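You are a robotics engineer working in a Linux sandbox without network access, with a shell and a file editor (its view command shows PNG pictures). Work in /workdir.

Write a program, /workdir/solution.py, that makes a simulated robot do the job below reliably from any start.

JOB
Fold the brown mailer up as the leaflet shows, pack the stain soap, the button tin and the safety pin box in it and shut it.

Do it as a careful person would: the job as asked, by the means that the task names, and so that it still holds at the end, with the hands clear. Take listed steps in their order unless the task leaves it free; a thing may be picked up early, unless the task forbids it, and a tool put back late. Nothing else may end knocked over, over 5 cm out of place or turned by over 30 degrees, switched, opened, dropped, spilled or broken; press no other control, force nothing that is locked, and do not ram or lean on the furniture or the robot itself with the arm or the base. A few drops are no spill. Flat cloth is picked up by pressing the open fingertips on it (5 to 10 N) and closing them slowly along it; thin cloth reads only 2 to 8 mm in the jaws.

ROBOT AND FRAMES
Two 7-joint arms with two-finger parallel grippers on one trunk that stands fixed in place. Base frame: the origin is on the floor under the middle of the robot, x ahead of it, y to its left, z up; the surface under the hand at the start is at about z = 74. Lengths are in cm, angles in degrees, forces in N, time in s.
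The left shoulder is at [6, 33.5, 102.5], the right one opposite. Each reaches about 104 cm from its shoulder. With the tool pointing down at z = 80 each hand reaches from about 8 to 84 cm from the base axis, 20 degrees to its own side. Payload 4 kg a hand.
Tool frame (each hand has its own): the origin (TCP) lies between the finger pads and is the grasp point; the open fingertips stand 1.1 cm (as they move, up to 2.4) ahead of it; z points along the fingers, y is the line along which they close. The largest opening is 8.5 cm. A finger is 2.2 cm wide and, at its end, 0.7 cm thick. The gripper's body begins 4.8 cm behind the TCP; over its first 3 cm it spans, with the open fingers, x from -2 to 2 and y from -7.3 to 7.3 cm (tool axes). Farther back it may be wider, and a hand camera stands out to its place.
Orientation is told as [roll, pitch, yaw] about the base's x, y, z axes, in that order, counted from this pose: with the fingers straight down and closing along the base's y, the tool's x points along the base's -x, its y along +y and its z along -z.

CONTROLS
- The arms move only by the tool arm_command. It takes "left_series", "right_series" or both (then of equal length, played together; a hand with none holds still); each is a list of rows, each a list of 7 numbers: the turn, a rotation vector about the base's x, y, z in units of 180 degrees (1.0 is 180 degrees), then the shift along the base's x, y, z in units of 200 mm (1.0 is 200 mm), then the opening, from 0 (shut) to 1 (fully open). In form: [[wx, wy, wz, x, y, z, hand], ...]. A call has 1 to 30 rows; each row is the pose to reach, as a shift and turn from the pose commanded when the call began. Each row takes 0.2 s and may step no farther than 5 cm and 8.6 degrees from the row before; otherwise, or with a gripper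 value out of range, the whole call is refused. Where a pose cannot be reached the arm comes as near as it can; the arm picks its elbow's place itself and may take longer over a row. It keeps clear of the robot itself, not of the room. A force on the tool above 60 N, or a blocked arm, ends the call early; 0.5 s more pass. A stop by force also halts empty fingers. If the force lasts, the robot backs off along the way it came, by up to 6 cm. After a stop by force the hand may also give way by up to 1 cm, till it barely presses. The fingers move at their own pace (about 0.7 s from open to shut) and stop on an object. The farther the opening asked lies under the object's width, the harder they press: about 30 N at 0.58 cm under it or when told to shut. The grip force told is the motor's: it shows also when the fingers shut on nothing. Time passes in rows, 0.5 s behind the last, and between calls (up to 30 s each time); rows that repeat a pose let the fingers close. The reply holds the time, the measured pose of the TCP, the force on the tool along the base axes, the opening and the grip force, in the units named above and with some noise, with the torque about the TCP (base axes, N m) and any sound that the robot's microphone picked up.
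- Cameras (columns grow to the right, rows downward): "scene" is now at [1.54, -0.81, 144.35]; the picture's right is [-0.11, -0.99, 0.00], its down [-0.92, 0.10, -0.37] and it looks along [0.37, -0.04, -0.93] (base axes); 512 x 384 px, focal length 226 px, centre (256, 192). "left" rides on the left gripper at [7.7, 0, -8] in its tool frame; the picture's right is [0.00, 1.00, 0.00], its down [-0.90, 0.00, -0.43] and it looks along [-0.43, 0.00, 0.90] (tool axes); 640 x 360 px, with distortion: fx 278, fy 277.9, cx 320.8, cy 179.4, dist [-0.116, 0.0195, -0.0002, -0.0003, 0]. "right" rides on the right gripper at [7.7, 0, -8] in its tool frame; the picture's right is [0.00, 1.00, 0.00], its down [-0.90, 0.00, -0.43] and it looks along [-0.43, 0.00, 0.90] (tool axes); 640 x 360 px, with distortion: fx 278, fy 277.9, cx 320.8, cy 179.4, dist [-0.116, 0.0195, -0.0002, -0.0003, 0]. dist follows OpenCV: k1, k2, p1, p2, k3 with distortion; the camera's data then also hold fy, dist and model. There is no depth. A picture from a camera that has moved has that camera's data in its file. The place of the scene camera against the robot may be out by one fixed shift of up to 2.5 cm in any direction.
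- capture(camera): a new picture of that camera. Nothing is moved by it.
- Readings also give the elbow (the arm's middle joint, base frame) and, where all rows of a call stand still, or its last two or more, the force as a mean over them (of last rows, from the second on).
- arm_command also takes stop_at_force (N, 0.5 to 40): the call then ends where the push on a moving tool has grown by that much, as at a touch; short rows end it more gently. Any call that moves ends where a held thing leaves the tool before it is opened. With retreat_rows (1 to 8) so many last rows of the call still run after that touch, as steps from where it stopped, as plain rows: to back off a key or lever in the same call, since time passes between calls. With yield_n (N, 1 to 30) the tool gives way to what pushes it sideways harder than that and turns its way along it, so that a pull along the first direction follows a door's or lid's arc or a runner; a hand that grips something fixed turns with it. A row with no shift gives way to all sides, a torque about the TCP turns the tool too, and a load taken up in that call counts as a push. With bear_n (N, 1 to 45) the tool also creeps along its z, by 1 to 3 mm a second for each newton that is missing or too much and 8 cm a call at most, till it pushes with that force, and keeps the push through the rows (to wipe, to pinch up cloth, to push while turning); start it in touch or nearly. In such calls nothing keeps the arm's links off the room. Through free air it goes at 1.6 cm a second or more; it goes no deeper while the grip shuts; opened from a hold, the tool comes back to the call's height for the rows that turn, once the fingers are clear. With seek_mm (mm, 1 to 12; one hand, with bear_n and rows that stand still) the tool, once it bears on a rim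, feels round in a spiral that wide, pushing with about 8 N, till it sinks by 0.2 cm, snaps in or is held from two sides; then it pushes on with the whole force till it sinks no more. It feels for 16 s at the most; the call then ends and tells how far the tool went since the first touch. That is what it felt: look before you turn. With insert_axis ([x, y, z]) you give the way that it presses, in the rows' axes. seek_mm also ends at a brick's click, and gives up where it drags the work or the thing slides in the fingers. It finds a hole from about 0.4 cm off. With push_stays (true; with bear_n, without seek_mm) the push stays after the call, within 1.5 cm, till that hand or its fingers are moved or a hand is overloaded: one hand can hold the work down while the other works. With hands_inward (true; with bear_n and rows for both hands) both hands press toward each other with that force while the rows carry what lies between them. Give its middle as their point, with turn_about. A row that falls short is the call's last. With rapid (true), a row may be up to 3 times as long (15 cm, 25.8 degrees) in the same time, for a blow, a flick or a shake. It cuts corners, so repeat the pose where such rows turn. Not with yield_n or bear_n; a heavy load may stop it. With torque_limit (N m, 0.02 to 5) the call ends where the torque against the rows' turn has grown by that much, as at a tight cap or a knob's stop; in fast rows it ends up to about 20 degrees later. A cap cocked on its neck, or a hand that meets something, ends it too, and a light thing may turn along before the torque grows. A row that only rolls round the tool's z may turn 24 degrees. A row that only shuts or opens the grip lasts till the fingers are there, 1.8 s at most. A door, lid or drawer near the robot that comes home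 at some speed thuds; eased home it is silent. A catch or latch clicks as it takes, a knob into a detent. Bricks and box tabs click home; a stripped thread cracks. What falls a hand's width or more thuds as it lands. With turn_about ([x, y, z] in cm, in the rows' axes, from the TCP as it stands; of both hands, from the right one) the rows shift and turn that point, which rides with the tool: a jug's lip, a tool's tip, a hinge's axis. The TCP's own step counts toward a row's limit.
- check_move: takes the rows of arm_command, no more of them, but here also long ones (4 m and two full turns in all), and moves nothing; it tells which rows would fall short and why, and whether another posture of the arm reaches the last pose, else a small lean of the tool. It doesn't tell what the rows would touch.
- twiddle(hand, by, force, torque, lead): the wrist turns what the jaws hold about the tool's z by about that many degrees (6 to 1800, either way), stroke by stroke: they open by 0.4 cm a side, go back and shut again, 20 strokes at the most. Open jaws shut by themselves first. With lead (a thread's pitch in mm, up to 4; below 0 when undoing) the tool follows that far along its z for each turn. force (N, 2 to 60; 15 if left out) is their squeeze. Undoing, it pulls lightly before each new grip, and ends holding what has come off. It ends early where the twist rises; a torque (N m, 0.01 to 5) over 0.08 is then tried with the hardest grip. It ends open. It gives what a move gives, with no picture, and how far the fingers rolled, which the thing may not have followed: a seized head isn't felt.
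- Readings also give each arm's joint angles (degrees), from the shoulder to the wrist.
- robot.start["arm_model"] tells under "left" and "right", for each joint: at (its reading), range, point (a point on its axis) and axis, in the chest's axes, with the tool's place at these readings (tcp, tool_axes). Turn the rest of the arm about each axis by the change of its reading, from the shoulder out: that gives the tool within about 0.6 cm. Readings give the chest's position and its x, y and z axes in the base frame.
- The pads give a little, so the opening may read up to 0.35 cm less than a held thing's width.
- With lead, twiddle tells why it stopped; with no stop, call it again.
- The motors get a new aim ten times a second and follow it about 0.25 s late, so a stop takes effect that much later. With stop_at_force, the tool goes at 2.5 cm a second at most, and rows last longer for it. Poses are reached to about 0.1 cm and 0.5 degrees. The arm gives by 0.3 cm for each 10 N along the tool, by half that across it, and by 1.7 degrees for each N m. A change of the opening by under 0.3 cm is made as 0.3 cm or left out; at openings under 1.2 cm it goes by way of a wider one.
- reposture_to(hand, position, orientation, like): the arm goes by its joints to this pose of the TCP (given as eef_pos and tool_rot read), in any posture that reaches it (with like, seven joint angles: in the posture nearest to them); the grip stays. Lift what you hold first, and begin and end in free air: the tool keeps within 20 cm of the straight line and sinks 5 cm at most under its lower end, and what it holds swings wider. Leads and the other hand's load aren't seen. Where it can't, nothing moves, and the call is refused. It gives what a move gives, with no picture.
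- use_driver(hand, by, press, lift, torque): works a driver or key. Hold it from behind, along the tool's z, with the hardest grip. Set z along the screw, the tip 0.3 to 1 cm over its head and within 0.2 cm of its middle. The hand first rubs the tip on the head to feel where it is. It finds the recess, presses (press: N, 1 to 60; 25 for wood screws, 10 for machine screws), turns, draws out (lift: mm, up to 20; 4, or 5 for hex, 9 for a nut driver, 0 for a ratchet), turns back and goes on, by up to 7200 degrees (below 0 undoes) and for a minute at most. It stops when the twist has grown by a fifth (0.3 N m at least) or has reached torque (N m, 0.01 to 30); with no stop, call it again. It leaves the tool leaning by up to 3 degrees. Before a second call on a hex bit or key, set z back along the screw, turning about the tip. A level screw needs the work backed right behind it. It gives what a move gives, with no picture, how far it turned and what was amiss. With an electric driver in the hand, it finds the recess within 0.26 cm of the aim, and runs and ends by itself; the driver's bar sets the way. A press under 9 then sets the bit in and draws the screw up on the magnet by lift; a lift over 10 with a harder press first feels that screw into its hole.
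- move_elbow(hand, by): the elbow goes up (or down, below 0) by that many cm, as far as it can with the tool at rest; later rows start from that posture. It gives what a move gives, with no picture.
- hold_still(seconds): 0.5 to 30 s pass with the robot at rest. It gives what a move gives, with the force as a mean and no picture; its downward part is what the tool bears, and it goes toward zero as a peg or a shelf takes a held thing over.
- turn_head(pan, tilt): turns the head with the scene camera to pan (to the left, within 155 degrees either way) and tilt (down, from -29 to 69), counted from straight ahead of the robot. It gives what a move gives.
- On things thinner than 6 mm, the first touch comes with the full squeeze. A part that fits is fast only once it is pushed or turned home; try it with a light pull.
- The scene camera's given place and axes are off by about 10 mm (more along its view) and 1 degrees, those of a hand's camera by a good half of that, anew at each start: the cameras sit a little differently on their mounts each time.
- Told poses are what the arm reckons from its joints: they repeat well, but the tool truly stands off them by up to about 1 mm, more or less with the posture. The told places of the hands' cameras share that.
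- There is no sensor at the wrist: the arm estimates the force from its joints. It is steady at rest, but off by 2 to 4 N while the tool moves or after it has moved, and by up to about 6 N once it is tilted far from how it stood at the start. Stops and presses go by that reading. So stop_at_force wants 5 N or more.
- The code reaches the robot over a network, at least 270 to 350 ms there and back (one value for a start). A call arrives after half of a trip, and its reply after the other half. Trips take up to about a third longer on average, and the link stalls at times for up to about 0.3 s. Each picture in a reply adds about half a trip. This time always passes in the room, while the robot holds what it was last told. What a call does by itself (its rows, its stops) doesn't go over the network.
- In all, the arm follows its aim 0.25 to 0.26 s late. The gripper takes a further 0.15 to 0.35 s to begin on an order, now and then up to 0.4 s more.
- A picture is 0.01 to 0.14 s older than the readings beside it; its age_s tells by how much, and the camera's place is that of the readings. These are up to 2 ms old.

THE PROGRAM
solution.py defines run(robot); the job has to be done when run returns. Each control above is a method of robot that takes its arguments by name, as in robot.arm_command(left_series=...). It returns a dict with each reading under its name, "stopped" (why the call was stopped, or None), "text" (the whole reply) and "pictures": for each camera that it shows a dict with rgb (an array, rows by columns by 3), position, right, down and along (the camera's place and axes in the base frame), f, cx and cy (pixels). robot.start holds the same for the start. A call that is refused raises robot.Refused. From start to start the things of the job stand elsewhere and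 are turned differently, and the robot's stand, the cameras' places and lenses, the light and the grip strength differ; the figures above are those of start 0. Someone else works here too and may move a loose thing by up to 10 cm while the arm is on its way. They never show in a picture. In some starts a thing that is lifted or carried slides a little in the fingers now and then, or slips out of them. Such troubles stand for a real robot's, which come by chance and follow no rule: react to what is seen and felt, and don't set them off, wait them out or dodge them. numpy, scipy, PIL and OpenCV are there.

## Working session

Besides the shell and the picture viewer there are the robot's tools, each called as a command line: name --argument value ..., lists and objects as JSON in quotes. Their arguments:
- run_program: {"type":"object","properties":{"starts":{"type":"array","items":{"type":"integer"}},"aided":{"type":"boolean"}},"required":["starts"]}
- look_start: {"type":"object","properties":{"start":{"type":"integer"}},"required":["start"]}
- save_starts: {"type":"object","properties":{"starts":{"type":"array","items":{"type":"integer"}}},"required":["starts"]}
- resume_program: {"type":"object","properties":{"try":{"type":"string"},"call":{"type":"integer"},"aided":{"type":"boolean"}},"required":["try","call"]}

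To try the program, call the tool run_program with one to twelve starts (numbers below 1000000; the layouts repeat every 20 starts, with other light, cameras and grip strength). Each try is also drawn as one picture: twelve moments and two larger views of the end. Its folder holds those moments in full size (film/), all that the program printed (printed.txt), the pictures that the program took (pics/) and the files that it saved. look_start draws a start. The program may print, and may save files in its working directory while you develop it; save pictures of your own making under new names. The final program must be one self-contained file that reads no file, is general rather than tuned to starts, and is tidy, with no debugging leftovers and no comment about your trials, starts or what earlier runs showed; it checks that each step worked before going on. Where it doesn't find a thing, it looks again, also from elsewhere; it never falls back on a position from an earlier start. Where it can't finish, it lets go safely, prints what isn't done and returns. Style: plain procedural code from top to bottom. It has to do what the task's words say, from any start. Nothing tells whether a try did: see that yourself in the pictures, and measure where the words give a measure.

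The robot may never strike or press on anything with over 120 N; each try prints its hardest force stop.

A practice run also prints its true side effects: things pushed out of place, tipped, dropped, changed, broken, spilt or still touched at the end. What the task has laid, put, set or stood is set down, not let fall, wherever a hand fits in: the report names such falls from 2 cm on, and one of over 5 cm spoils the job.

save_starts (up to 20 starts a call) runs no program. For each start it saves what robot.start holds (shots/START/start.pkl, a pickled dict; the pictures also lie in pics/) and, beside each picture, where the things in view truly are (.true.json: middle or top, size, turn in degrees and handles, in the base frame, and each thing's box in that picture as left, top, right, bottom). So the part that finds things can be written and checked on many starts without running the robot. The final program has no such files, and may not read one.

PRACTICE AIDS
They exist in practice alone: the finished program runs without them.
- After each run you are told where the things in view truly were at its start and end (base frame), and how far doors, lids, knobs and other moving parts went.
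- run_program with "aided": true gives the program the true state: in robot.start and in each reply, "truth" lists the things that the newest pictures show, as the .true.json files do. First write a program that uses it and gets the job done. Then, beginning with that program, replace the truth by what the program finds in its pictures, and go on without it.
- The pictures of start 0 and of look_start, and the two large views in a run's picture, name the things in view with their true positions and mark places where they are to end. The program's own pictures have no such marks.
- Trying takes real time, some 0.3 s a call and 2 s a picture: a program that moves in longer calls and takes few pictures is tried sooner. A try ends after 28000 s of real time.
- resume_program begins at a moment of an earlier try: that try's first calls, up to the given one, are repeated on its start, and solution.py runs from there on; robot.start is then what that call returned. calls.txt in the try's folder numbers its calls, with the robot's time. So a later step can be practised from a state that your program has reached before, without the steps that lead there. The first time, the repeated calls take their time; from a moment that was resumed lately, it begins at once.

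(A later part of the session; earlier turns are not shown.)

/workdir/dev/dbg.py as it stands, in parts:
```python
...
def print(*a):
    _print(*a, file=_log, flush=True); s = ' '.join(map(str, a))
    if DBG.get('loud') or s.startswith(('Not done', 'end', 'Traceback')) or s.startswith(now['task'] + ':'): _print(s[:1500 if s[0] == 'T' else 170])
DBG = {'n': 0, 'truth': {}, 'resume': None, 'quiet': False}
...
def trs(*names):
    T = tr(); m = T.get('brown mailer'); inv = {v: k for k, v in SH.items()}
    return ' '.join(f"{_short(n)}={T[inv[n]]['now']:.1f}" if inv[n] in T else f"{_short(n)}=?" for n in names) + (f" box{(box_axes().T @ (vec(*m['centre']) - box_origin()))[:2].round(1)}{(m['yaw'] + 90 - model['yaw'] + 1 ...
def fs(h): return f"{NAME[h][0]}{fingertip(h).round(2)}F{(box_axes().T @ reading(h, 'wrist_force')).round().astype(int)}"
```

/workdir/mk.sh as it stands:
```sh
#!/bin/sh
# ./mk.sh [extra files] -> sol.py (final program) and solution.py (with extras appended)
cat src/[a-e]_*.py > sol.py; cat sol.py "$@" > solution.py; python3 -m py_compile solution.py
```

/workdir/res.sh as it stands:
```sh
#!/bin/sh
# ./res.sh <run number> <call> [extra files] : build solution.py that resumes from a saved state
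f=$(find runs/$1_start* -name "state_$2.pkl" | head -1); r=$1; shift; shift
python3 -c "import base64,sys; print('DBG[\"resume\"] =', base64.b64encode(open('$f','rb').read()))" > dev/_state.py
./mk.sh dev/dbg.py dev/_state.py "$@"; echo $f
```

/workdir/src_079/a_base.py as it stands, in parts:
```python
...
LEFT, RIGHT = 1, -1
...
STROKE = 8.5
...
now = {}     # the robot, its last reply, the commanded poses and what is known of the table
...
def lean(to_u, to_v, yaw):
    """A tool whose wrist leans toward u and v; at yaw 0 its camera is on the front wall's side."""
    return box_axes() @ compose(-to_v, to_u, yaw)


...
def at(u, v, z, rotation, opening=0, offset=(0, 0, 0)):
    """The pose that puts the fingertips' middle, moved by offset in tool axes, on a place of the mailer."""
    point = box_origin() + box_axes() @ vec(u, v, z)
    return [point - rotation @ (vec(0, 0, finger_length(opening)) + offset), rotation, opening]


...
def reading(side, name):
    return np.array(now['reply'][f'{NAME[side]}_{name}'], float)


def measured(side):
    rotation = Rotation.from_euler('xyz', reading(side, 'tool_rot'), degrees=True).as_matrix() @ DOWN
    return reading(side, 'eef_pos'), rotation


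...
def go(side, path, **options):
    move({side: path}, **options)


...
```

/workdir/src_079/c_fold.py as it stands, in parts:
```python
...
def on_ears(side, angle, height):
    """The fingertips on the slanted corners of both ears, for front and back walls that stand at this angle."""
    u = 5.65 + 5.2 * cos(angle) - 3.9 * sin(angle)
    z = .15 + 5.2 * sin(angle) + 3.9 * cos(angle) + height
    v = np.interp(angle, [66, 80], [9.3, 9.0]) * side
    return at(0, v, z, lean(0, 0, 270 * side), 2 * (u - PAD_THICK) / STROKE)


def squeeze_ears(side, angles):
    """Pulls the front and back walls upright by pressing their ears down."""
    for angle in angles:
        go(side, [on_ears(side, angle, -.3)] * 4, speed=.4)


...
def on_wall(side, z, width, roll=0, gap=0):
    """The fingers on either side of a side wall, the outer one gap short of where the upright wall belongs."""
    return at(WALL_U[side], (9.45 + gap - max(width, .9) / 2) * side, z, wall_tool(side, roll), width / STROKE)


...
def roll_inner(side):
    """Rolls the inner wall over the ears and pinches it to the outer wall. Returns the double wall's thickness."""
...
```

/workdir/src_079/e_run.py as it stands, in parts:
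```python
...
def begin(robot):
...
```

View /workdir/runs/079_start21/film.png

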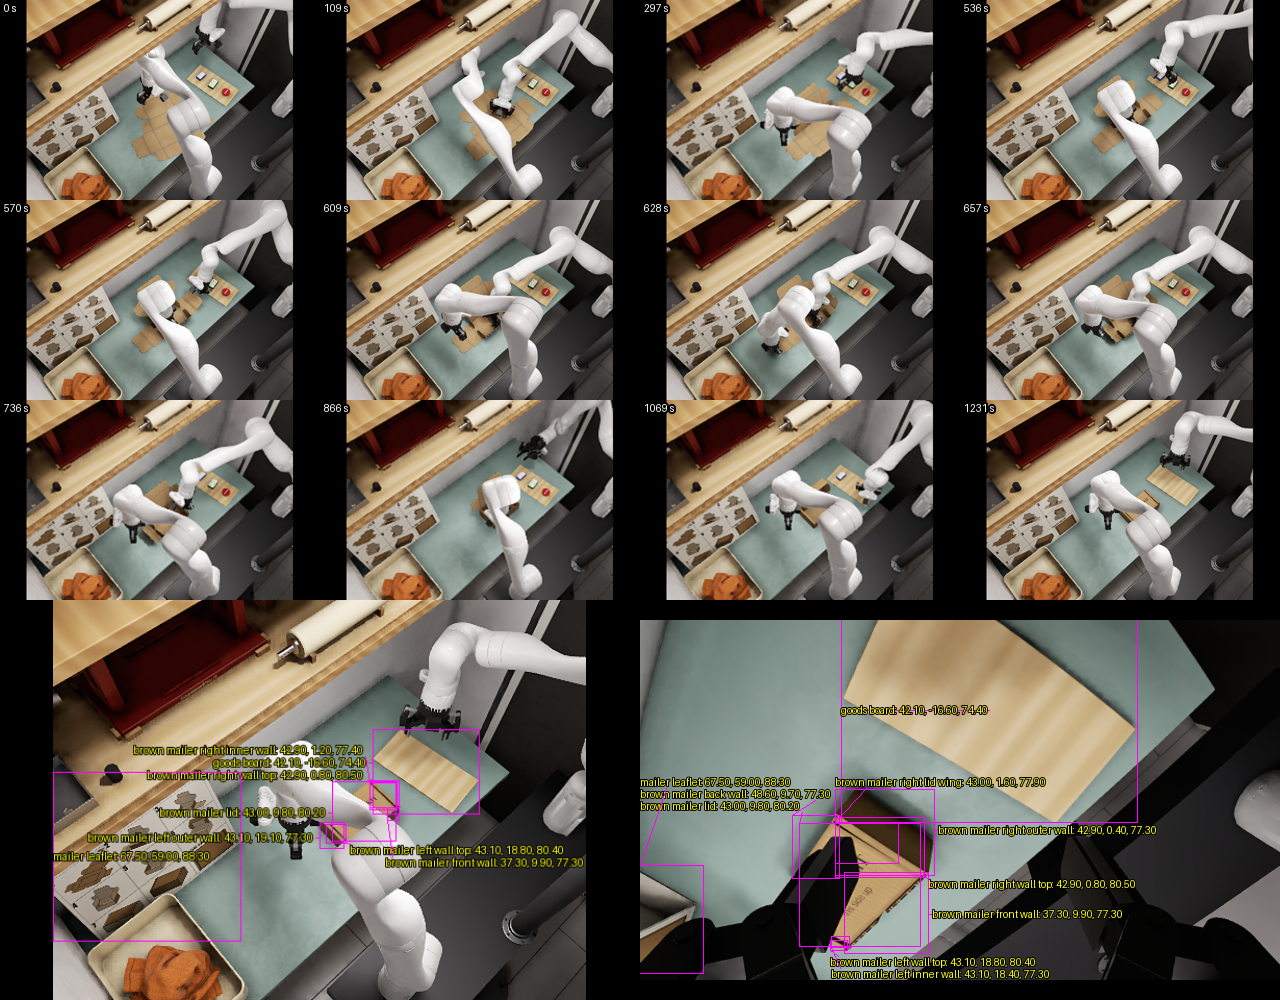

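```bash
cd /workdir && sed -n '/^shutting/,$p' runs/079_start23/log.txt | cut -c1-150; echo
```

```text
shutting the lid @485 t=1160
    486 l[ 0.03 22.01 20.99]F[ 0  0 -3] r[ -0.46 -21.87  20.98]F[2 0 0] 
    487 l[ 0.01 22.08 20.99]F[-1  1 -1] r[  0.03 -21.99  20.99]F[1 1 2] 
    490 l[-2.27 10.22  8.76]F[0 0 2] 
    491 l[-2.18  9.76  6.57]F[-3  0 18] 
    492 l[-2.18  9.77  6.57]F[-3  0 18] r[ 2.3   0.55 16.66]F[ 5 -1  2] 
    493 l[-2.18  9.78  6.57]F[-3  0 18] r[ 0.45  0.92 14.31]F[0 1 2] 
    494 l[-2.18  9.78  6.57]F[-3  0 18] r[ 3.42  0.98 16.34]F[1 0 2] 
    495 l[-2.18  9.78  6.57]F[-3  0 18] r[-2.39 -0.01 14.22]F[ 4 -1 -1] 
    496 l[-2.18  9.78  6.56]F[-3  0 18] r[-2.29  0.02 11.43]F[ 2 -1  3] 
    497 l[-2.06  9.83  6.57]F[ 0  2 15] r[-2.22 -0.01 10.4 ]F[-7 -3  6] 
    498 l[-1.88  9.85  6.51]F[ 1  2 18] r[-2.24 -0.12  9.1 ]F[-3 -1  7] 
    499 l[-1.89  9.86  6.52]F[ 2  2 16] r[-2.51 -0.02  8.17]F[-4 -2  6] 
    500 l[-1.9   9.89  6.51]F[ 1  2 16] r[-3.52  0.03  8.16]F[0 2 2] 
    501 l[-1.88  9.91  6.52]F[ 1  3 16] r[-3.61 -0.01  6.81]F[ 2 -1 12] 
    503 l[-1.9   9.89  6.52]F[ 1  2 16] r[-3.96 -0.01 20.28]F[ 2 -1  2] 
    504 l[-1.89  9.89  6.52]F[ 1  3 16] r[ -0.02 -22.05  20.24]F[0 0 1] 
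    505 l[-2.26 13.3  15.3 ]F[-1  1  0] 
    506 l[-0.02 21.98 19.91]F[-2  1  0] 
  [508] 43.5 9.9 5.3 err 0.13 0.00 0.3 sh0.96 lbe=90(81) | B94 L49 T65 lbe81 lt82 lw90 rt81 rw90
    509 l[-0.04 22.04 21.01]F[ 0  1 -1] r[  0.01 -22.01  20.97]F[1 1 1] 
    510 l[-2.29 10.24  8.83]F[0 1 2] 
    511 l[-2.21  9.84  6.42]F[-2  2 13] 
    512 l[-2.21  9.84  6.42]F[-2  2 13] r[ -3.02 -10.02  23.25]F[ 1 -1  2] 
    513 l[-2.2   9.85  6.42]F[-2  2 14] r[-2.36 -0.04 14.14]F[4 0 2] 
    514 l[-2.2   9.83  6.42]F[-2  1 13] r[-2.24 -0.04 11.49]F[3 1 2] 
    515 l[-2.18  9.83  6.42]F[-2  1 13] r[-1.96 -0.04 10.24]F[-3 -2  3] 
    516 l[-2.17  9.84  6.42]F[-2  1 13] r[-2.15 -0.02  8.97]F[-1 -1  3] 
    517 l[-2.16  9.84  6.42]F[-1  2 13] r[-2.48 -0.01  8.03]F[-2 -1  3] 
    518 l[-2.15  9.85  6.41]F[-1  2 14] r[-3.53 -0.02  8.2 ]F[ 2 -1  4] 
    519 l[-2.13  9.83  6.4 ]F[-1  2 13] r[-3.88 -0.01  6.4 ]F[1 1 6] 
    521 l[-2.13  9.83  6.4 ]F[-1  2 13] r[-3.88 -0.07 20.32]F[ 1 -1  2] 
    522 l[-2.12  9.83  6.4 ]F[-1  2 13] r[ -0.04 -22.06  20.18]F[2 2 3] 
    523 l[-2.23 13.25 15.29]F[ 2 -1  0] 
    524 l[ 0.03 21.99 19.93]F[0 1 0] 
  [526] 43.4 9.9 5.2 err -0.06 -0.04 0.2 sh0.97  | B90 L85 T90 ro88
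end @526 t=1273
```

```bash
cd /workdir && sed -n '/^rolling the right/,/^bending the tuck/p' runs/079_start30/log.txt | cut -c1-170; sed -n '/^rolling the right/,/^rolling the left/p' runs/079_start21/log.txt | cut -c1-170
```

```text
rolling the right wall @285 t=685
    286 l[ 0.05 21.95 21.01]F[1 0 1] r[  0.   -22.05  21.07]F[0 3 0] 
    289 l[0.02 9.23 7.87]F[2 0 1] 
    290 l[0.11 9.35 6.4 ]F[1 1 7] 
    291 l[0.1  9.27 6.52]F[1 1 5] 
    292 l[0.11 9.1  6.13]F[2 1 6] 
    293 r[ -0.08 -22.31   6.41]F[ 0  5 -1] 
    294 r[  0.03 -14.2    6.57]F[-1  4  0] 
    295 l[0.1  9.05 5.72]F[2 0 6] 
    296 l[0.11 8.98 5.31]F[ 2 -1  7] 
    297 l[0.19 9.   5.05]F[ 2 -2 10] 
    298 l[0.09 9.   5.18]F[ 2 -1  6] 
    299 l[0.08 9.02 5.19]F[ 2 -1  6] r[  0.01 -10.89   6.04]F[-1  5  2] 
    300 r[-0.02 -8.48  5.43]F[0 1 1] 
    301 r[-0.06 -7.34  4.37]F[-2  3  2] 
    302 r[ 0.08 -7.31  3.65]F[1 3 3] 
    303 r[ 0.02 -7.58  3.02]F[1 4 3] 
    304 r[-0.06 -8.27  2.52]F[3 2 4] 
    305 r[-0.09 -7.84  1.08]F[2 1 3] 
    306 r[ 0.01 -8.2   1.17]F[3 5 1] 
    307 r[ 0.03 -8.74  1.36]F[0 1 2] 
    308 r[ 0.03 -9.05  1.39]F[1 0 1] 
    309 r[-0.02 -9.    1.39]F[2 1 0] 
    310 r[-0.   -8.22  1.28]F[1 0 3] 
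    311 l[0.04 8.99 6.04]F[ 4 -1  0] 
    312 l[ 0.    8.97 18.12]F[1 0 2] 
    313 l[-0.   21.96 19.85]F[ 2 -1  3] 
    314 r[-1.52 -8.88  8.18]F[2 2 1] 
    315 r[-1.54 -8.85  6.78]F[-3 -3 18] 
    316 r[ -3.03 -14.01  19.99]F[1 3 0] 
    317 r[ -0.   -21.97  19.81]F[-1  2  2] 
  [319] 43.2 23.5 -0.2 err 0.03 -0.05 -0.2 sh0.90 lo=36 lt=37(91) rfe=90 ro=90 rt=69(88) ri=109(92) | F87 B90 lo37 lt91 li6 rbe90 ro90 rt88 ri92
rolling the left wall @319 t=758
    320 l[-0.02 21.96 20.99]F[1 0 0] r[  0.01 -22.06  21.  ]F[-1  1  1] 
    323 r[-0.02 -8.85 10.09]F[2 2 1] 
    324 r[-0.03 -8.83  1.97]F[0 2 2] 
    325 r[-0.02 -9.01  2.16]F[-1  2  1] 
    326 l[-2.14 22.19 22.51]F[1 0 2] 
    327 l[-0.52 21.95  6.  ]F[2 0 1] 
    328 l[-0.53 14.26  6.57]F[1 0 2] 
    329 l[-0.52 10.98  5.99]F[1 1 4] 
    330 l[-0.55  8.49  5.4 ]F[1 1 2] 
    331 l[-0.51  7.35  4.29]F[ 1 -4  2] 
    332 l[-0.5   7.33  3.52]F[ 3 -1  4] 
    333 l[-0.51  7.63  3.02]F[ 2 -2  2] 
    334 l[-0.53  8.31  2.51]F[ 3 -2  2] 
    335 l[-0.46  8.22  2.35]F[2 0 3] 
    336 l[-0.52  7.86  1.1 ]F[1 1 3] 
    337 l[-0.53  8.16  1.21]F[ 0 -2  3] 
    338 l[-0.5   8.59  1.35]F[ 0 -2  2] 
    339 l[-0.5   8.97  1.39]F[ 1 -2  1] 
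    340 l[-0.51  9.02  1.36]F[ 1 -1  1] 
    341 l[-0.52  8.22  1.23]F[ 1 -2  2] 
    342 r[-0.04 -8.97  2.95]F[2 1 2] 
    343 r[-0.05 -9.03 15.08]F[ 0  2 -1] 
    344 r[ -0.11 -21.98  19.77]F[ 2  1 -1] 
    345 l[-1.55  8.92  8.12]F[ 2 -1  1] 
   [346] None heard: click, click
    346 l[-1.48  8.88  6.57]F[-3 -3 22] 
    347 l[-3.05 14.01 19.94]F[ 1 -1  1] 
    348 l[ 0.   21.99 19.72]F[0 0 3] 
  [350] 43.5 23.7 -0.1 err 0.11 0.19 -0.1 sh0.94 lo=90 lt=90 li=90 rbe=90 rt=69(88) ri=109(92) | L-12 lfe90 lbe90 lo90 lt88 li92 ro88
moving the tray @350 t=829
    351 l[-0.04 21.99 20.99]F[-1  1  4] r[ -0.01 -22.01  20.97]F[ 0  2 -1] 
    354 l[-5.81  4.12  4.35]F[2 0 4] 
    355 l[-5.73  4.06  3.21]F[2 0 4] 
    356 l[-5.78  4.1   3.16]F[ 2 -1  1] 
    357 l[-5.77  4.09  3.17]F[ 2 -1  1] 
    358 l[-5.75  5.76 15.21]F[1 0 2] 
    359 l[-0.02 22.07 19.74]F[-1  0  2] 
  [361] 42.9 11.4 -0.3 err -0.04 -0.49 -0.3 sh0.84 B=91 rfe=86 ro=51(57) rt=53(84) ri=64(92) | F90 L-9 lo84 ro57 rt84
bending the tuck @361 t=854
rolling the right wall @280 t=667
    281 l[-0.06 22.   20.98]F[1 0 0] r[  0.06 -22.03  21.  ]F[0 0 1] 
    284 l[-0.07  9.26  7.97]F[ 0 -1  0] 
    285 l[0.07 9.25 6.41]F[0 0 5] 
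    286 l[0.09 9.14 6.52]F[0 0 6] 
    287 l[0.02 9.06 6.16]F[0 1 5] 
    288 r[ -0.03 -22.29   6.42]F[1 0 3] 
    289 r[  0.   -14.24   6.51]F[ 0 -3  0] 
    290 l[0.05 9.03 5.76]F[0 0 4] 
    291 l[0.04 8.98 5.3 ]F[1 0 4] 
    292 l[0.06 9.01 4.9 ]F[2 0 5] 
    293 l[0.07 9.01 5.27]F[1 0 4] 
    294 r[  0.   -10.88   6.03]F[ 1 -3  3] 
    295 r[ 0.02 -8.47  5.39]F[ 1 -2  4] 
    296 r[ 0.01 -7.32  4.39]F[2 0 3] 
    297 r[ 0.04 -7.25  3.59]F[ 1 -1  5] 
    298 r[-0.01 -7.52  3.08]F[1 0 4] 
    299 r[ 0.03 -8.23  2.5 ]F[2 1 3] 
    300 r[-0.01 -7.84  1.1 ]F[1 0 3] 
    301 r[ 0.01 -8.2   1.25]F[1 2 2] 
    302 r[-0.   -8.67  1.32]F[1 0 1] 
    303 r[ 0.01 -9.06  1.42]F[ 2 -1  0] 
    304 r[-0.01 -9.03  1.43]F[ 2 -1  0] 
    305 r[-0.02 -8.2   1.25]F[ 2 -1  1] 
    306 l[-0.04  8.99  6.11]F[ 2  0 -1] 
    307 l[-0.03  9.01 18.19]F[ 0  1 -1] 
    308 l[-0.   21.99 19.82]F[ 1  0 -1] 
    309 r[-1.49 -8.88  8.14]F[0 2 2] 
   [310] None heard: click, click
    310 r[-1.45 -8.74  6.63]F[-2 -2 14] 
    311 r[ -2.95 -13.99  20.07]F[ 3 -2  1] 
    312 r[ -0.02 -21.99  19.78]F[2 0 1] 
  [314] 42.9 18.4 -0.7 err 0.08 -0.01 0.3 sh0.94 rbe=90 ro=90 rt=86 ri=94 | F87 B87 lfe81 rfe90 rbe90 ro90 rt88 ri92
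rolling the left wall @314 t=742
```

```bash
cd /workdir && cat dev/once.py; sed -n '305,316p' runs/079_start30/calls.txt | cut -c1-150; cat > dev/e35.py <<'EOF'
def run(robot):
    DBG['loud'] = 1
    begin(robot); now['task'] = 'x'
    side = RIGHT
    now[RIGHT] = [*measured(RIGHT), 3.5 / STROKE]
    def st(tag): print(tag, fs(side), trs('front', 'back', ('outer', side), ('top', side), ('inner', side), ('front ear', side), ('back ear', side)))
    st('begin')
    def above(z, u=-1.5, v=8.9):
        return at(u, v * side, z, lean(0, 0, 270 if side == LEFT else -90))
    go(side, [on_wall(side, 9, 3.5, gap=.5), above(9)] + [above(8)] * 3)
    for z in (6.6, 6.2, 5.75, 5.5, 5.25, 5.0, 4.75):
        go(side, [above(z)] * 3, speed=.4); st(f'z{z}')
        if reading(side, 'wrist_force')[2] > 42: break
    go(side, [above(9)]); st('off')
EOF
./res.sh 079 285 dev/e35.py; ls runs/079_start30/state_285.pkl
```

```text
def attempt(t, f, *a):
    if DBG.get('first'):
        if t != DBG['first']: return
        DBG['first'] = None
    if t == DBG.get('last'): raise Halt()
    print(f"{t} @{DBG['n']} t={now['reply']['time_s']:.0f}"); now['task'] = t
    pickle.dump((model, {k: v for k, v in now.items() if k not in ('robot', 'reply')}, DBG['n'], t, now['robot'].start['arm_model']), open(f"state_{DBG['n']}.pkl", 'wb'))
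    try: ok = f(*a)
    except Stuck as e: print('STUCK', e); raise Halt()
    if not ok: print('FAILED'); raise Halt()
305 730.2 s arm_command
306 731.8 s arm_command
307 733.9 s arm_command
308 736.7 s arm_command
309 738.2 s arm_command
310 740.0 s arm_command
311 741.6 s arm_command
312 743.0 s arm_command
313 745.6 s arm_command
314 749.7 s arm_command
315 752.0 s arm_command
316 753.8 s arm_command
runs/079_start30/state_285.pkl
runs/079_start30/state_285.pkl
```

resume_program --try "079_start30" --call 313 --aided true

```text
start 30: the program ran to its end; ended at 766 s after 18 calls; force stops 0; side effects: none; picture: runs/080_start30/film.png
truly, at the start (base frame, cm): brown mailer middle [43.7, 26.6, 74.1], turned -122.0 degrees; stain soap middle [48.4, -17.3, 75.7], turned 22.0 degrees; brown mailer inside top [44.0, 26.4, 74.3], turned -122.0 degrees; button tin middle [51.1, -25.9, 75.7], turned 18.0 degrees; safety pin box middle [45.8, -9.3, 75.7], turned 13.0 degrees; brown mailer back wall middle [51.2, 22.0, 74.1], turned to -0.0 degrees (shut 90.0, open 0.0); brown mailer left outer wall middle [50.2, 37.3, 74.1], turned to -0.0 degrees (shut 90.0, open 0.0); brown mailer front wall middle [36.2, 31.2, 74.1], turned to 0.0 degrees (shut 90.0, open 0.0); brown mailer left back ear middle [57.1, 31.9, 74.1], turned to 0.0 degrees (shut 90.0, open 0.0); brown mailer left front ear middle [42.3, 41.0, 74.1], turned to -0.0 degrees (shut 90.0, open 0.0); brown mailer left wall top middle [52.1, 40.2, 74.1], turned to 0.0 degrees (shut 90.0, open 0.0); goods board middle [48.4, -17.3, 74.4], turned 18.0 degrees; brown mailer right outer wall middle [37.1, 16.0, 74.1], turned to -0.0 degrees (shut 90.0, open 0.0); brown mailer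 right back ear middle [45.0, 12.3, 74.1], turned to 0.0 degrees (shut 90.0, open 0.0); brown mailer left inner wall middle [53.9, 43.2, 74.1], turned to 0.0 degrees (shut 90.0, open 0.0); brown mailer lid middle [58.5, 17.5, 74.1], turned to -0.0 degrees (shut 90.0, open 0.0)
truly, at the end (base frame, cm): brown mailer middle [43.2, 23.5, 74.1], turned -90.0 degrees; stain soap middle [48.4, -17.3, 75.7], turned 22.0 degrees; brown mailer inside top [43.6, 23.5, 74.3], turned -90.0 degrees; button tin middle [51.1, -25.9, 75.7], turned 18.0 degrees; safety pin box middle [45.8, -9.3, 75.7], turned 13.0 degrees; brown mailer right wall top middle [43.2, 14.5, 80.6], turned to 69.5 degrees (shut 90.0, open 0.0); brown mailer right inner wall middle [43.2, 14.9, 77.6], turned to 108.9 degrees (shut 90.0, open 0.0); brown mailer right lid wing middle [49.7, 13.0, 85.9], turned to 0.0 degrees (shut 90.0, open 0.0); brown mailer right outer wall middle [43.2, 14.2, 77.3], turned to 89.8 degrees (shut 90.0, open 0.0); brown mailer right front ear middle [39.6, 14.5, 77.5], turned to 89.5 degrees (shut 90.0, open 0.0); brown mailer right back ear middle [46.3, 14.5, 77.1], turned to 89.5 degrees (shut 90.0, open 0.0); brown mailer lid middle [49.8, 23.5, 85.8], turned to -12.1 degrees (shut 90.0, open 0.0); brown mailer front wall middle [37.2, 23.6, 77.2], turned to 82.5 degrees (shut 90.0, open 0.0); brown mailer back wall middle [48.8, 23.5, 77.3], turned to 91.3 degrees (shut 90.0, open 0.0); brown mailer tuck flap middle [51.3, 23.5, 94.0], turned to 0.9 degrees (shut 90.0, open 0.0); brown mailer left inner wall middle [43.2, 39.0, 81.5], turned to 1.3 degrees (shut 90.0, open 0.0)
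truly, parts that move: brown mailer back wall turns from 90 (shut) to 0 (open) degrees: -0 at the start, -0 to 135.2 on the way, 91.3 at the end; brown mailer left outer wall turns from 90 (shut) to 0 (open) degrees: -0 at the start, -0.1 to 39 on the way, 36 at the end; brown mailer front wall turns from 90 (shut) to 0 (open) degrees: 0 at the start, 0 to 136.7 on the way, 82.5 at the end; brown mailer left back ear turns from 90 (shut) to 0 (open) degrees: 0 at the start, -1.7 to 145.8 on the way, 86.8 at the end; brown mailer left front ear turns from 90 (shut) to 0 (open) degrees: -0 at the start, -3.9 to 148 on the way, 87.9 at the end; brown mailer left wall top turns from 90 (shut) to 0 (open) degrees: 0 at the start, 0 to 40.1 on the way, 37.4 at the end; brown mailer right outer wall turns from 90 (shut) to 0 (open) degrees: -0 at the start, -0.1 to 90.4 on the way, 89.8 at the end; brown mailer right back ear turns from 90 (shut) to 0 (open) degrees: 0 at the start, -1.7 to 144.7 on the way, 89.5 at the end
begin r[-0.01 -8.22  1.42]F[1 0 2] F=87.0 B=91.3 ro=89.9 rt=69.3 ri=109.5 rfe=89.5 rbe=89.5 box[-0.  0.]-0
z6.6 r[-1.47 -8.87  6.82]F[0 0 6] F=87.0 B=91.3 ro=89.9 rt=69.4 ri=109.4 rfe=89.5 rbe=89.5 box[-0.  0.]-0
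z6.2 r[-1.47 -8.87  6.8 ]F[-1 -2 12] F=86.9 B=91.3 ro=89.9 rt=69.5 ri=109.2 rfe=89.5 rbe=89.5 box[-0.  0.]-0
z5.75 r[-1.46 -8.85  6.78]F[-3 -4 18] F=82.9 B=91.3 ro=89.9 rt=69.7 ri=109.0 rfe=89.5 rbe=89.5 box[-0.   0.1]-0
z5.5 r[-1.46 -8.84  6.77]F[-4 -6 23] F=82.7 B=91.3 ro=89.9 rt=69.8 ri=108.9 rfe=89.5 rbe=89.5 box[-0.   0.1]-0
z5.25 r[-1.45 -8.83  6.77]F[-4 -7 26] F=82.6 B=91.3 ro=89.9 rt=69.8 ri=108.7 rfe=89.5 rbe=89.5 box[-0.   0.1]-0
z5.0 r[-1.47 -8.81  6.77]F[-5 -8 31] F=82.6 B=91.3 ro=89.9 rt=69.9 ri=108.6 rfe=89.5 rbe=89.5 box[-0.   0.1]-0
z4.75 r[-1.45 -8.8   6.77]F[-5 -8 33] F=82.5 B=91.3 ro=89.9 rt=70.0 ri=108.5 rfe=89.5 rbe=89.5 box[-0.   0.1]-0
off r[-1.47 -8.88  8.97]F[0 2 0] F=82.5 B=91.3 ro=89.8 rt=69.5 ri=108.9 rfe=89.5 rbe=89.5 box[-0.  0.]-0
```

```bash
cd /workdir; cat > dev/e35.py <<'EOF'
def run(robot):
    DBG['loud'] = 1
    begin(robot); now['task'] = 'x'
    side = RIGHT
    now[RIGHT] = [*measured(RIGHT), 7 / STROKE]
    now[LEFT] = on_ears(LEFT, 78, -.3)
    def st(tag): print(tag, fs(LEFT), fs(side), trs('front', 'back', ('outer', side), ('top', side), ('inner', side)))
    st('begin')
    for a in (84, 90, 95, 89.5):
        squeeze_ears(LEFT, (a,)); st(a)
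    global go
    _go = go
    def go(*a, **k):
        _go(*a, **k); st('  ')
    roll_inner(side)
    go = _go
    for a in (88, 86, 84):
        squeeze_ears(LEFT, (a,)); st(a)
EOF
./res.sh 079 285 dev/e35.py
```

```text
runs/079_start30/state_285.pkl
```

resume_program --try "079_start30" --call 294 --aided true

```text
start 30: the program ran to its end; ended at 756 s after 39 calls; force stops 0; side effects: kit box left front ear is still touched; kit box left back ear is still touched; picture: runs/081_start30/film.png
truly, at the start (base frame, cm): brown mailer middle [43.7, 26.6, 74.1], turned -122.0 degrees; stain soap middle [48.4, -17.3, 75.7], turned 22.0 degrees; brown mailer inside top [44.0, 26.4, 74.3], turned -122.0 degrees; button tin middle [51.1, -25.9, 75.7], turned 18.0 degrees; safety pin box middle [45.8, -9.3, 75.7], turned 13.0 degrees; brown mailer back wall middle [51.2, 22.0, 74.1], turned to -0.0 degrees (shut 90.0, open 0.0); brown mailer left outer wall middle [50.2, 37.3, 74.1], turned to -0.0 degrees (shut 90.0, open 0.0); brown mailer front wall middle [36.2, 31.2, 74.1], turned to 0.0 degrees (shut 90.0, open 0.0); brown mailer left back ear middle [57.1, 31.9, 74.1], turned to 0.0 degrees (shut 90.0, open 0.0); brown mailer left front ear middle [42.3, 41.0, 74.1], turned to -0.0 degrees (shut 90.0, open 0.0); brown mailer left wall top middle [52.1, 40.2, 74.1], turned to 0.0 degrees (shut 90.0, open 0.0); goods board middle [48.4, -17.3, 74.4], turned 18.0 degrees; brown mailer right outer wall middle [37.1, 16.0, 74.1], turned to -0.0 degrees (shut 90.0, open 0.0); brown mailer right back ear middle [45.0, 12.3, 74.1], turned to 0.0 degrees (shut 90.0, open 0.0); brown mailer left inner wall middle [53.9, 43.2, 74.1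], turned to 0.0 degrees (shut 90.0, open 0.0); brown mailer lid middle [58.5, 17.5, 74.1], turned to -0.0 degrees (shut 90.0, open 0.0)
truly, at the end (base frame, cm): brown mailer middle [43.3, 23.8, 74.1], turned -90.0 degrees; stain soap middle [48.4, -17.3, 75.7], turned 22.0 degrees; brown mailer inside top [43.7, 23.8, 74.3], turned -90.0 degrees; button tin middle [51.1, -25.9, 75.7], turned 18.0 degrees; safety pin box middle [45.8, -9.3, 75.7], turned 13.0 degrees; brown mailer right inner wall middle [43.3, 15.2, 77.5], turned to 98.8 degrees (shut 90.0, open 0.0); brown mailer right outer wall middle [43.3, 14.5, 77.3], turned to 89.6 degrees (shut 90.0, open 0.0); brown mailer right wall top middle [43.3, 14.8, 80.5], turned to 80.5 degrees (shut 90.0, open 0.0); brown mailer right front ear middle [39.9, 14.8, 77.3], turned to 89.5 degrees (shut 90.0, open 0.0); brown mailer right back ear middle [46.6, 14.8, 77.3], turned to 89.5 degrees (shut 90.0, open 0.0); brown mailer left back ear middle [46.6, 32.8, 77.3], turned to 89.9 degrees (shut 90.0, open 0.0); brown mailer left front ear middle [39.9, 32.7, 77.3], turned to 92.7 degrees (shut 90.0, open 0.0); brown mailer left outer wall middle [43.2, 35.6, 76.1], turned to 37.7 degrees (shut 90.0, open 0.0); brown mailer left inner wall middle [43.2, 39.0, 81.7], turned to 1.3 degrees (shut 90.0, open 0.0); brown mailer left wall top middle [43.2, 38.2, 78.3], turned to 37.4 degrees (shut 90.0, open 0.0); brown mailer left lid wing middle [50.9, 34.3, 85.7], turned to -0.0 degrees (shut 90.0, open 0.0)
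truly, parts that move: brown mailer back wall turns from 90 (shut) to 0 (open) degrees: -0 at the start, -0 to 135.2 on the way, 81.6 at the end; brown mailer left outer wall turns from 90 (shut) to 0 (open) degrees: -0 at the start, -0.1 to 39 on the way, 37.7 at the end; brown mailer front wall turns from 90 (shut) to 0 (open) degrees: 0 at the start, 0 to 136.7 on the way, 86.6 at the end; brown mailer left back ear turns from 90 (shut) to 0 (open) degrees: 0 at the start, -1.7 to 145.8 on the way, 89.9 at the end; brown mailer left front ear turns from 90 (shut) to 0 (open) degrees: -0 at the start, -3.9 to 148 on the way, 92.7 at the end; brown mailer left wall top turns from 90 (shut) to 0 (open) degrees: 0 at the start, 0 to 40.1 on the way, 37.4 at the end; brown mailer right outer wall turns from 90 (shut) to 0 (open) degrees: -0 at the start, -0.1 to 90.3 on the way, 89.6 at the end; brown mailer right back ear turns from 90 (shut) to 0 (open) degrees: 0 at the start, -1.7 to 144.7 on the way, 89.5 at the end
begin l[0.11 9.06 5.92]F[2 0 6] r[  0.03 -14.21   6.57]F[-1  4  0] F=? B=? ro=62.0 rt=49.0 ri=2.9 box[-0.  -0.1]-0
84 l[0.07 9.   5.57]F[1 0 6] r[ -0.01 -14.22   6.55]F[-2  4  0] F=? B=? ro=62.0 rt=48.9 ri=2.9 box[-0.  -0.1]-0
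90 l[0.12 8.98 5.27]F[ 2 -1  7] r[ -0.01 -14.22   6.55]F[-2  4  0] F=? B=? ro=61.9 rt=48.6 ri=2.9 box[-0.  -0.1]-0
95 l[0.12 9.08 4.84]F[2 0 6] r[ -0.01 -14.22   6.55]F[-2  4  0] F=? B=? ro=61.9 rt=48.6 ri=2.9 box[-0.  -0.1]-0
89.5 l[0.14 9.01 5.19]F[2 1 6] r[ -0.01 -14.22   6.55]F[-2  4  0] F=? B=? ro=61.9 rt=48.6 ri=2.9 box[-0.  -0.1]-0
   l[0.12 9.02 5.22]F[2 0 6] r[ -0.04 -10.87   5.97]F[0 2 2] F=? B=? ro=80.6 rt=68.3 ri=6.2 box[-0.  -0.1]-0
   l[0.11 9.04 5.24]F[2 0 6] r[-0.04 -8.13  5.16]F[2 4 0] F=? B=? ro=90.3 rt=78.9 ri=7.4 box[-0.  -0.1]-0
   l[0.1  9.01 5.24]F[2 1 6] r[-0.04 -7.29  4.27]F[0 3 1] F=? B=? ro=90.1 rt=97.4 ri=8.2 box[-0.  -0.1]-0
   l[0.08 9.01 5.23]F[ 2 -1  7] r[ 0.06 -7.2   3.59]F[1 2 5] F=? B=? ro=89.7 rt=98.7 ri=21.4 box[-0.  -0.1]-0
   l[0.07 9.02 5.23]F[2 0 7] r[ 0.03 -7.56  3.02]F[2 2 5] F=? B=? ro=89.9 rt=98.8 ri=36.6 box[-0.  -0.1]-0
   l[0.07 9.02 5.23]F[2 0 7] r[ 0.01 -8.26  2.43]F[-1  2  6] F=? B=? ro=90.0 rt=98.8 ri=59.4 box[-0.  -0.1]-0
   l[0.09 9.03 5.23]F[2 0 7] r[-0.09 -7.84  1.07]F[0 3 1] F=? B=? ro=89.9 rt=98.6 ri=57.6 box[-0.  0.]-0
   l[0.08 9.03 5.23]F[2 0 7] r[-0.01 -8.17  1.17]F[1 2 0] F=? B=? ro=89.1 rt=96.6 ri=64.9 box[-0.  -0.1]-0
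   l[0.06 9.02 5.22]F[2 0 7] r[-0.03 -8.63  1.28]F[1 1 2] F=? B=? ro=89.0 rt=81.9 ri=85.7 box[-0.  -0.2]-0
   l[0.06 9.02 5.2 ]F[2 0 6] r[-0.02 -9.06  1.36]F[ 0 -1  0] F=? B=? ro=89.8 rt=69.6 ri=107.5 box[-0.  -0.2]-0
   l[0.06 9.04 5.2 ]F[3 0 6] r[-0.07 -8.98  1.34]F[ 1  0 -1] F=? B=? ro=90.0 rt=70.1 ri=110.0 box[-0.  0.]-0
   l[0.07 9.05 5.22]F[3 0 7] r[-0.05 -8.2   1.38]F[ 0  1 -1] F=? B=? ro=89.7 rt=77.6 ri=101.6 box[0.1 0.3]-0
88 l[0.12 9.06 5.4 ]F[3 0 6] r[-0.05 -8.21  1.37]F[ 0  1 -1] F=? B=? ro=89.6 rt=79.3 ri=99.9 box[0.1 0.3]-0
86 l[0.1  9.06 5.44]F[3 0 7] r[-0.05 -8.2   1.38]F[ 0  1 -1] F=? B=? ro=89.6 rt=79.7 ri=99.6 box[0.1 0.3]-0
   [323] None heard: click, click
84 l[0.03 9.03 5.5 ]F[3 0 4] r[-0.05 -8.2   1.37]F[ 0  1 -1] F=? B=? ro=89.6 rt=80.5 ri=98.8 box[0.1 0.3]-0
```

```bash
cd /workdir && cat > dev/e35.py <<'EOF'
def run(robot):
    DBG['loud'] = 1
    begin(robot); now['task'] = 'x'
    side = RIGHT
    now[RIGHT] = [*measured(RIGHT), 3.5 / STROKE]
    def st(tag): print(tag, fs(side), trs('front', 'back', ('outer', side), ('top', side), ('inner', side)))
    st('begin')
    go(side, [on_wall(side, 1.4, 0)] * 6); st('pinch')
    go(side, [on_wall(side, 1.4, 3.5, gap=.5)] * 5); st('open')
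    go(side, [on_wall(side, 1.4, 0)] * 6)
    go(side, [on_wall(side, 1.4, 0, roll) for roll in (6, -6, 6, 0, 0)]); st('wiggle')
    go(side, [on_wall(side, 1.4, 3.5, gap=.5)] * 5); st('open')
    go(side, [on_wall(side, 9, 3.5, gap=.5)])
    rot = lean(-12, 0, 0)
    go(side, [at(2, -5.5, 9, rot)] * 3 + [at(3.5, -5.5, 5, rot)])
    for u in (4.2, 4.5, 4.8, 5.1):
        go(side, [at(u, -5.5, 5, rot)] * 3, speed=.4); st(f'u{u}')
    go(side, [at(3, -5.5, 5, rot), at(2, -5.5, 9, rot)]); st('off')
    def above(z, u=-1.5, v=8.9):
        return at(u, v * side, z, lean(0, 0, 270 if side == LEFT else -90))
    go(side, [above(9)] + [above(8)] * 3)
    go(side, [above(5.75)] * 3, speed=.4); st('seat')
    go(side, [above(9)]); st('off')
EOF
./res.sh 079 285 dev/e35.py
```

```text
runs/079_start30/state_285.pkl
```

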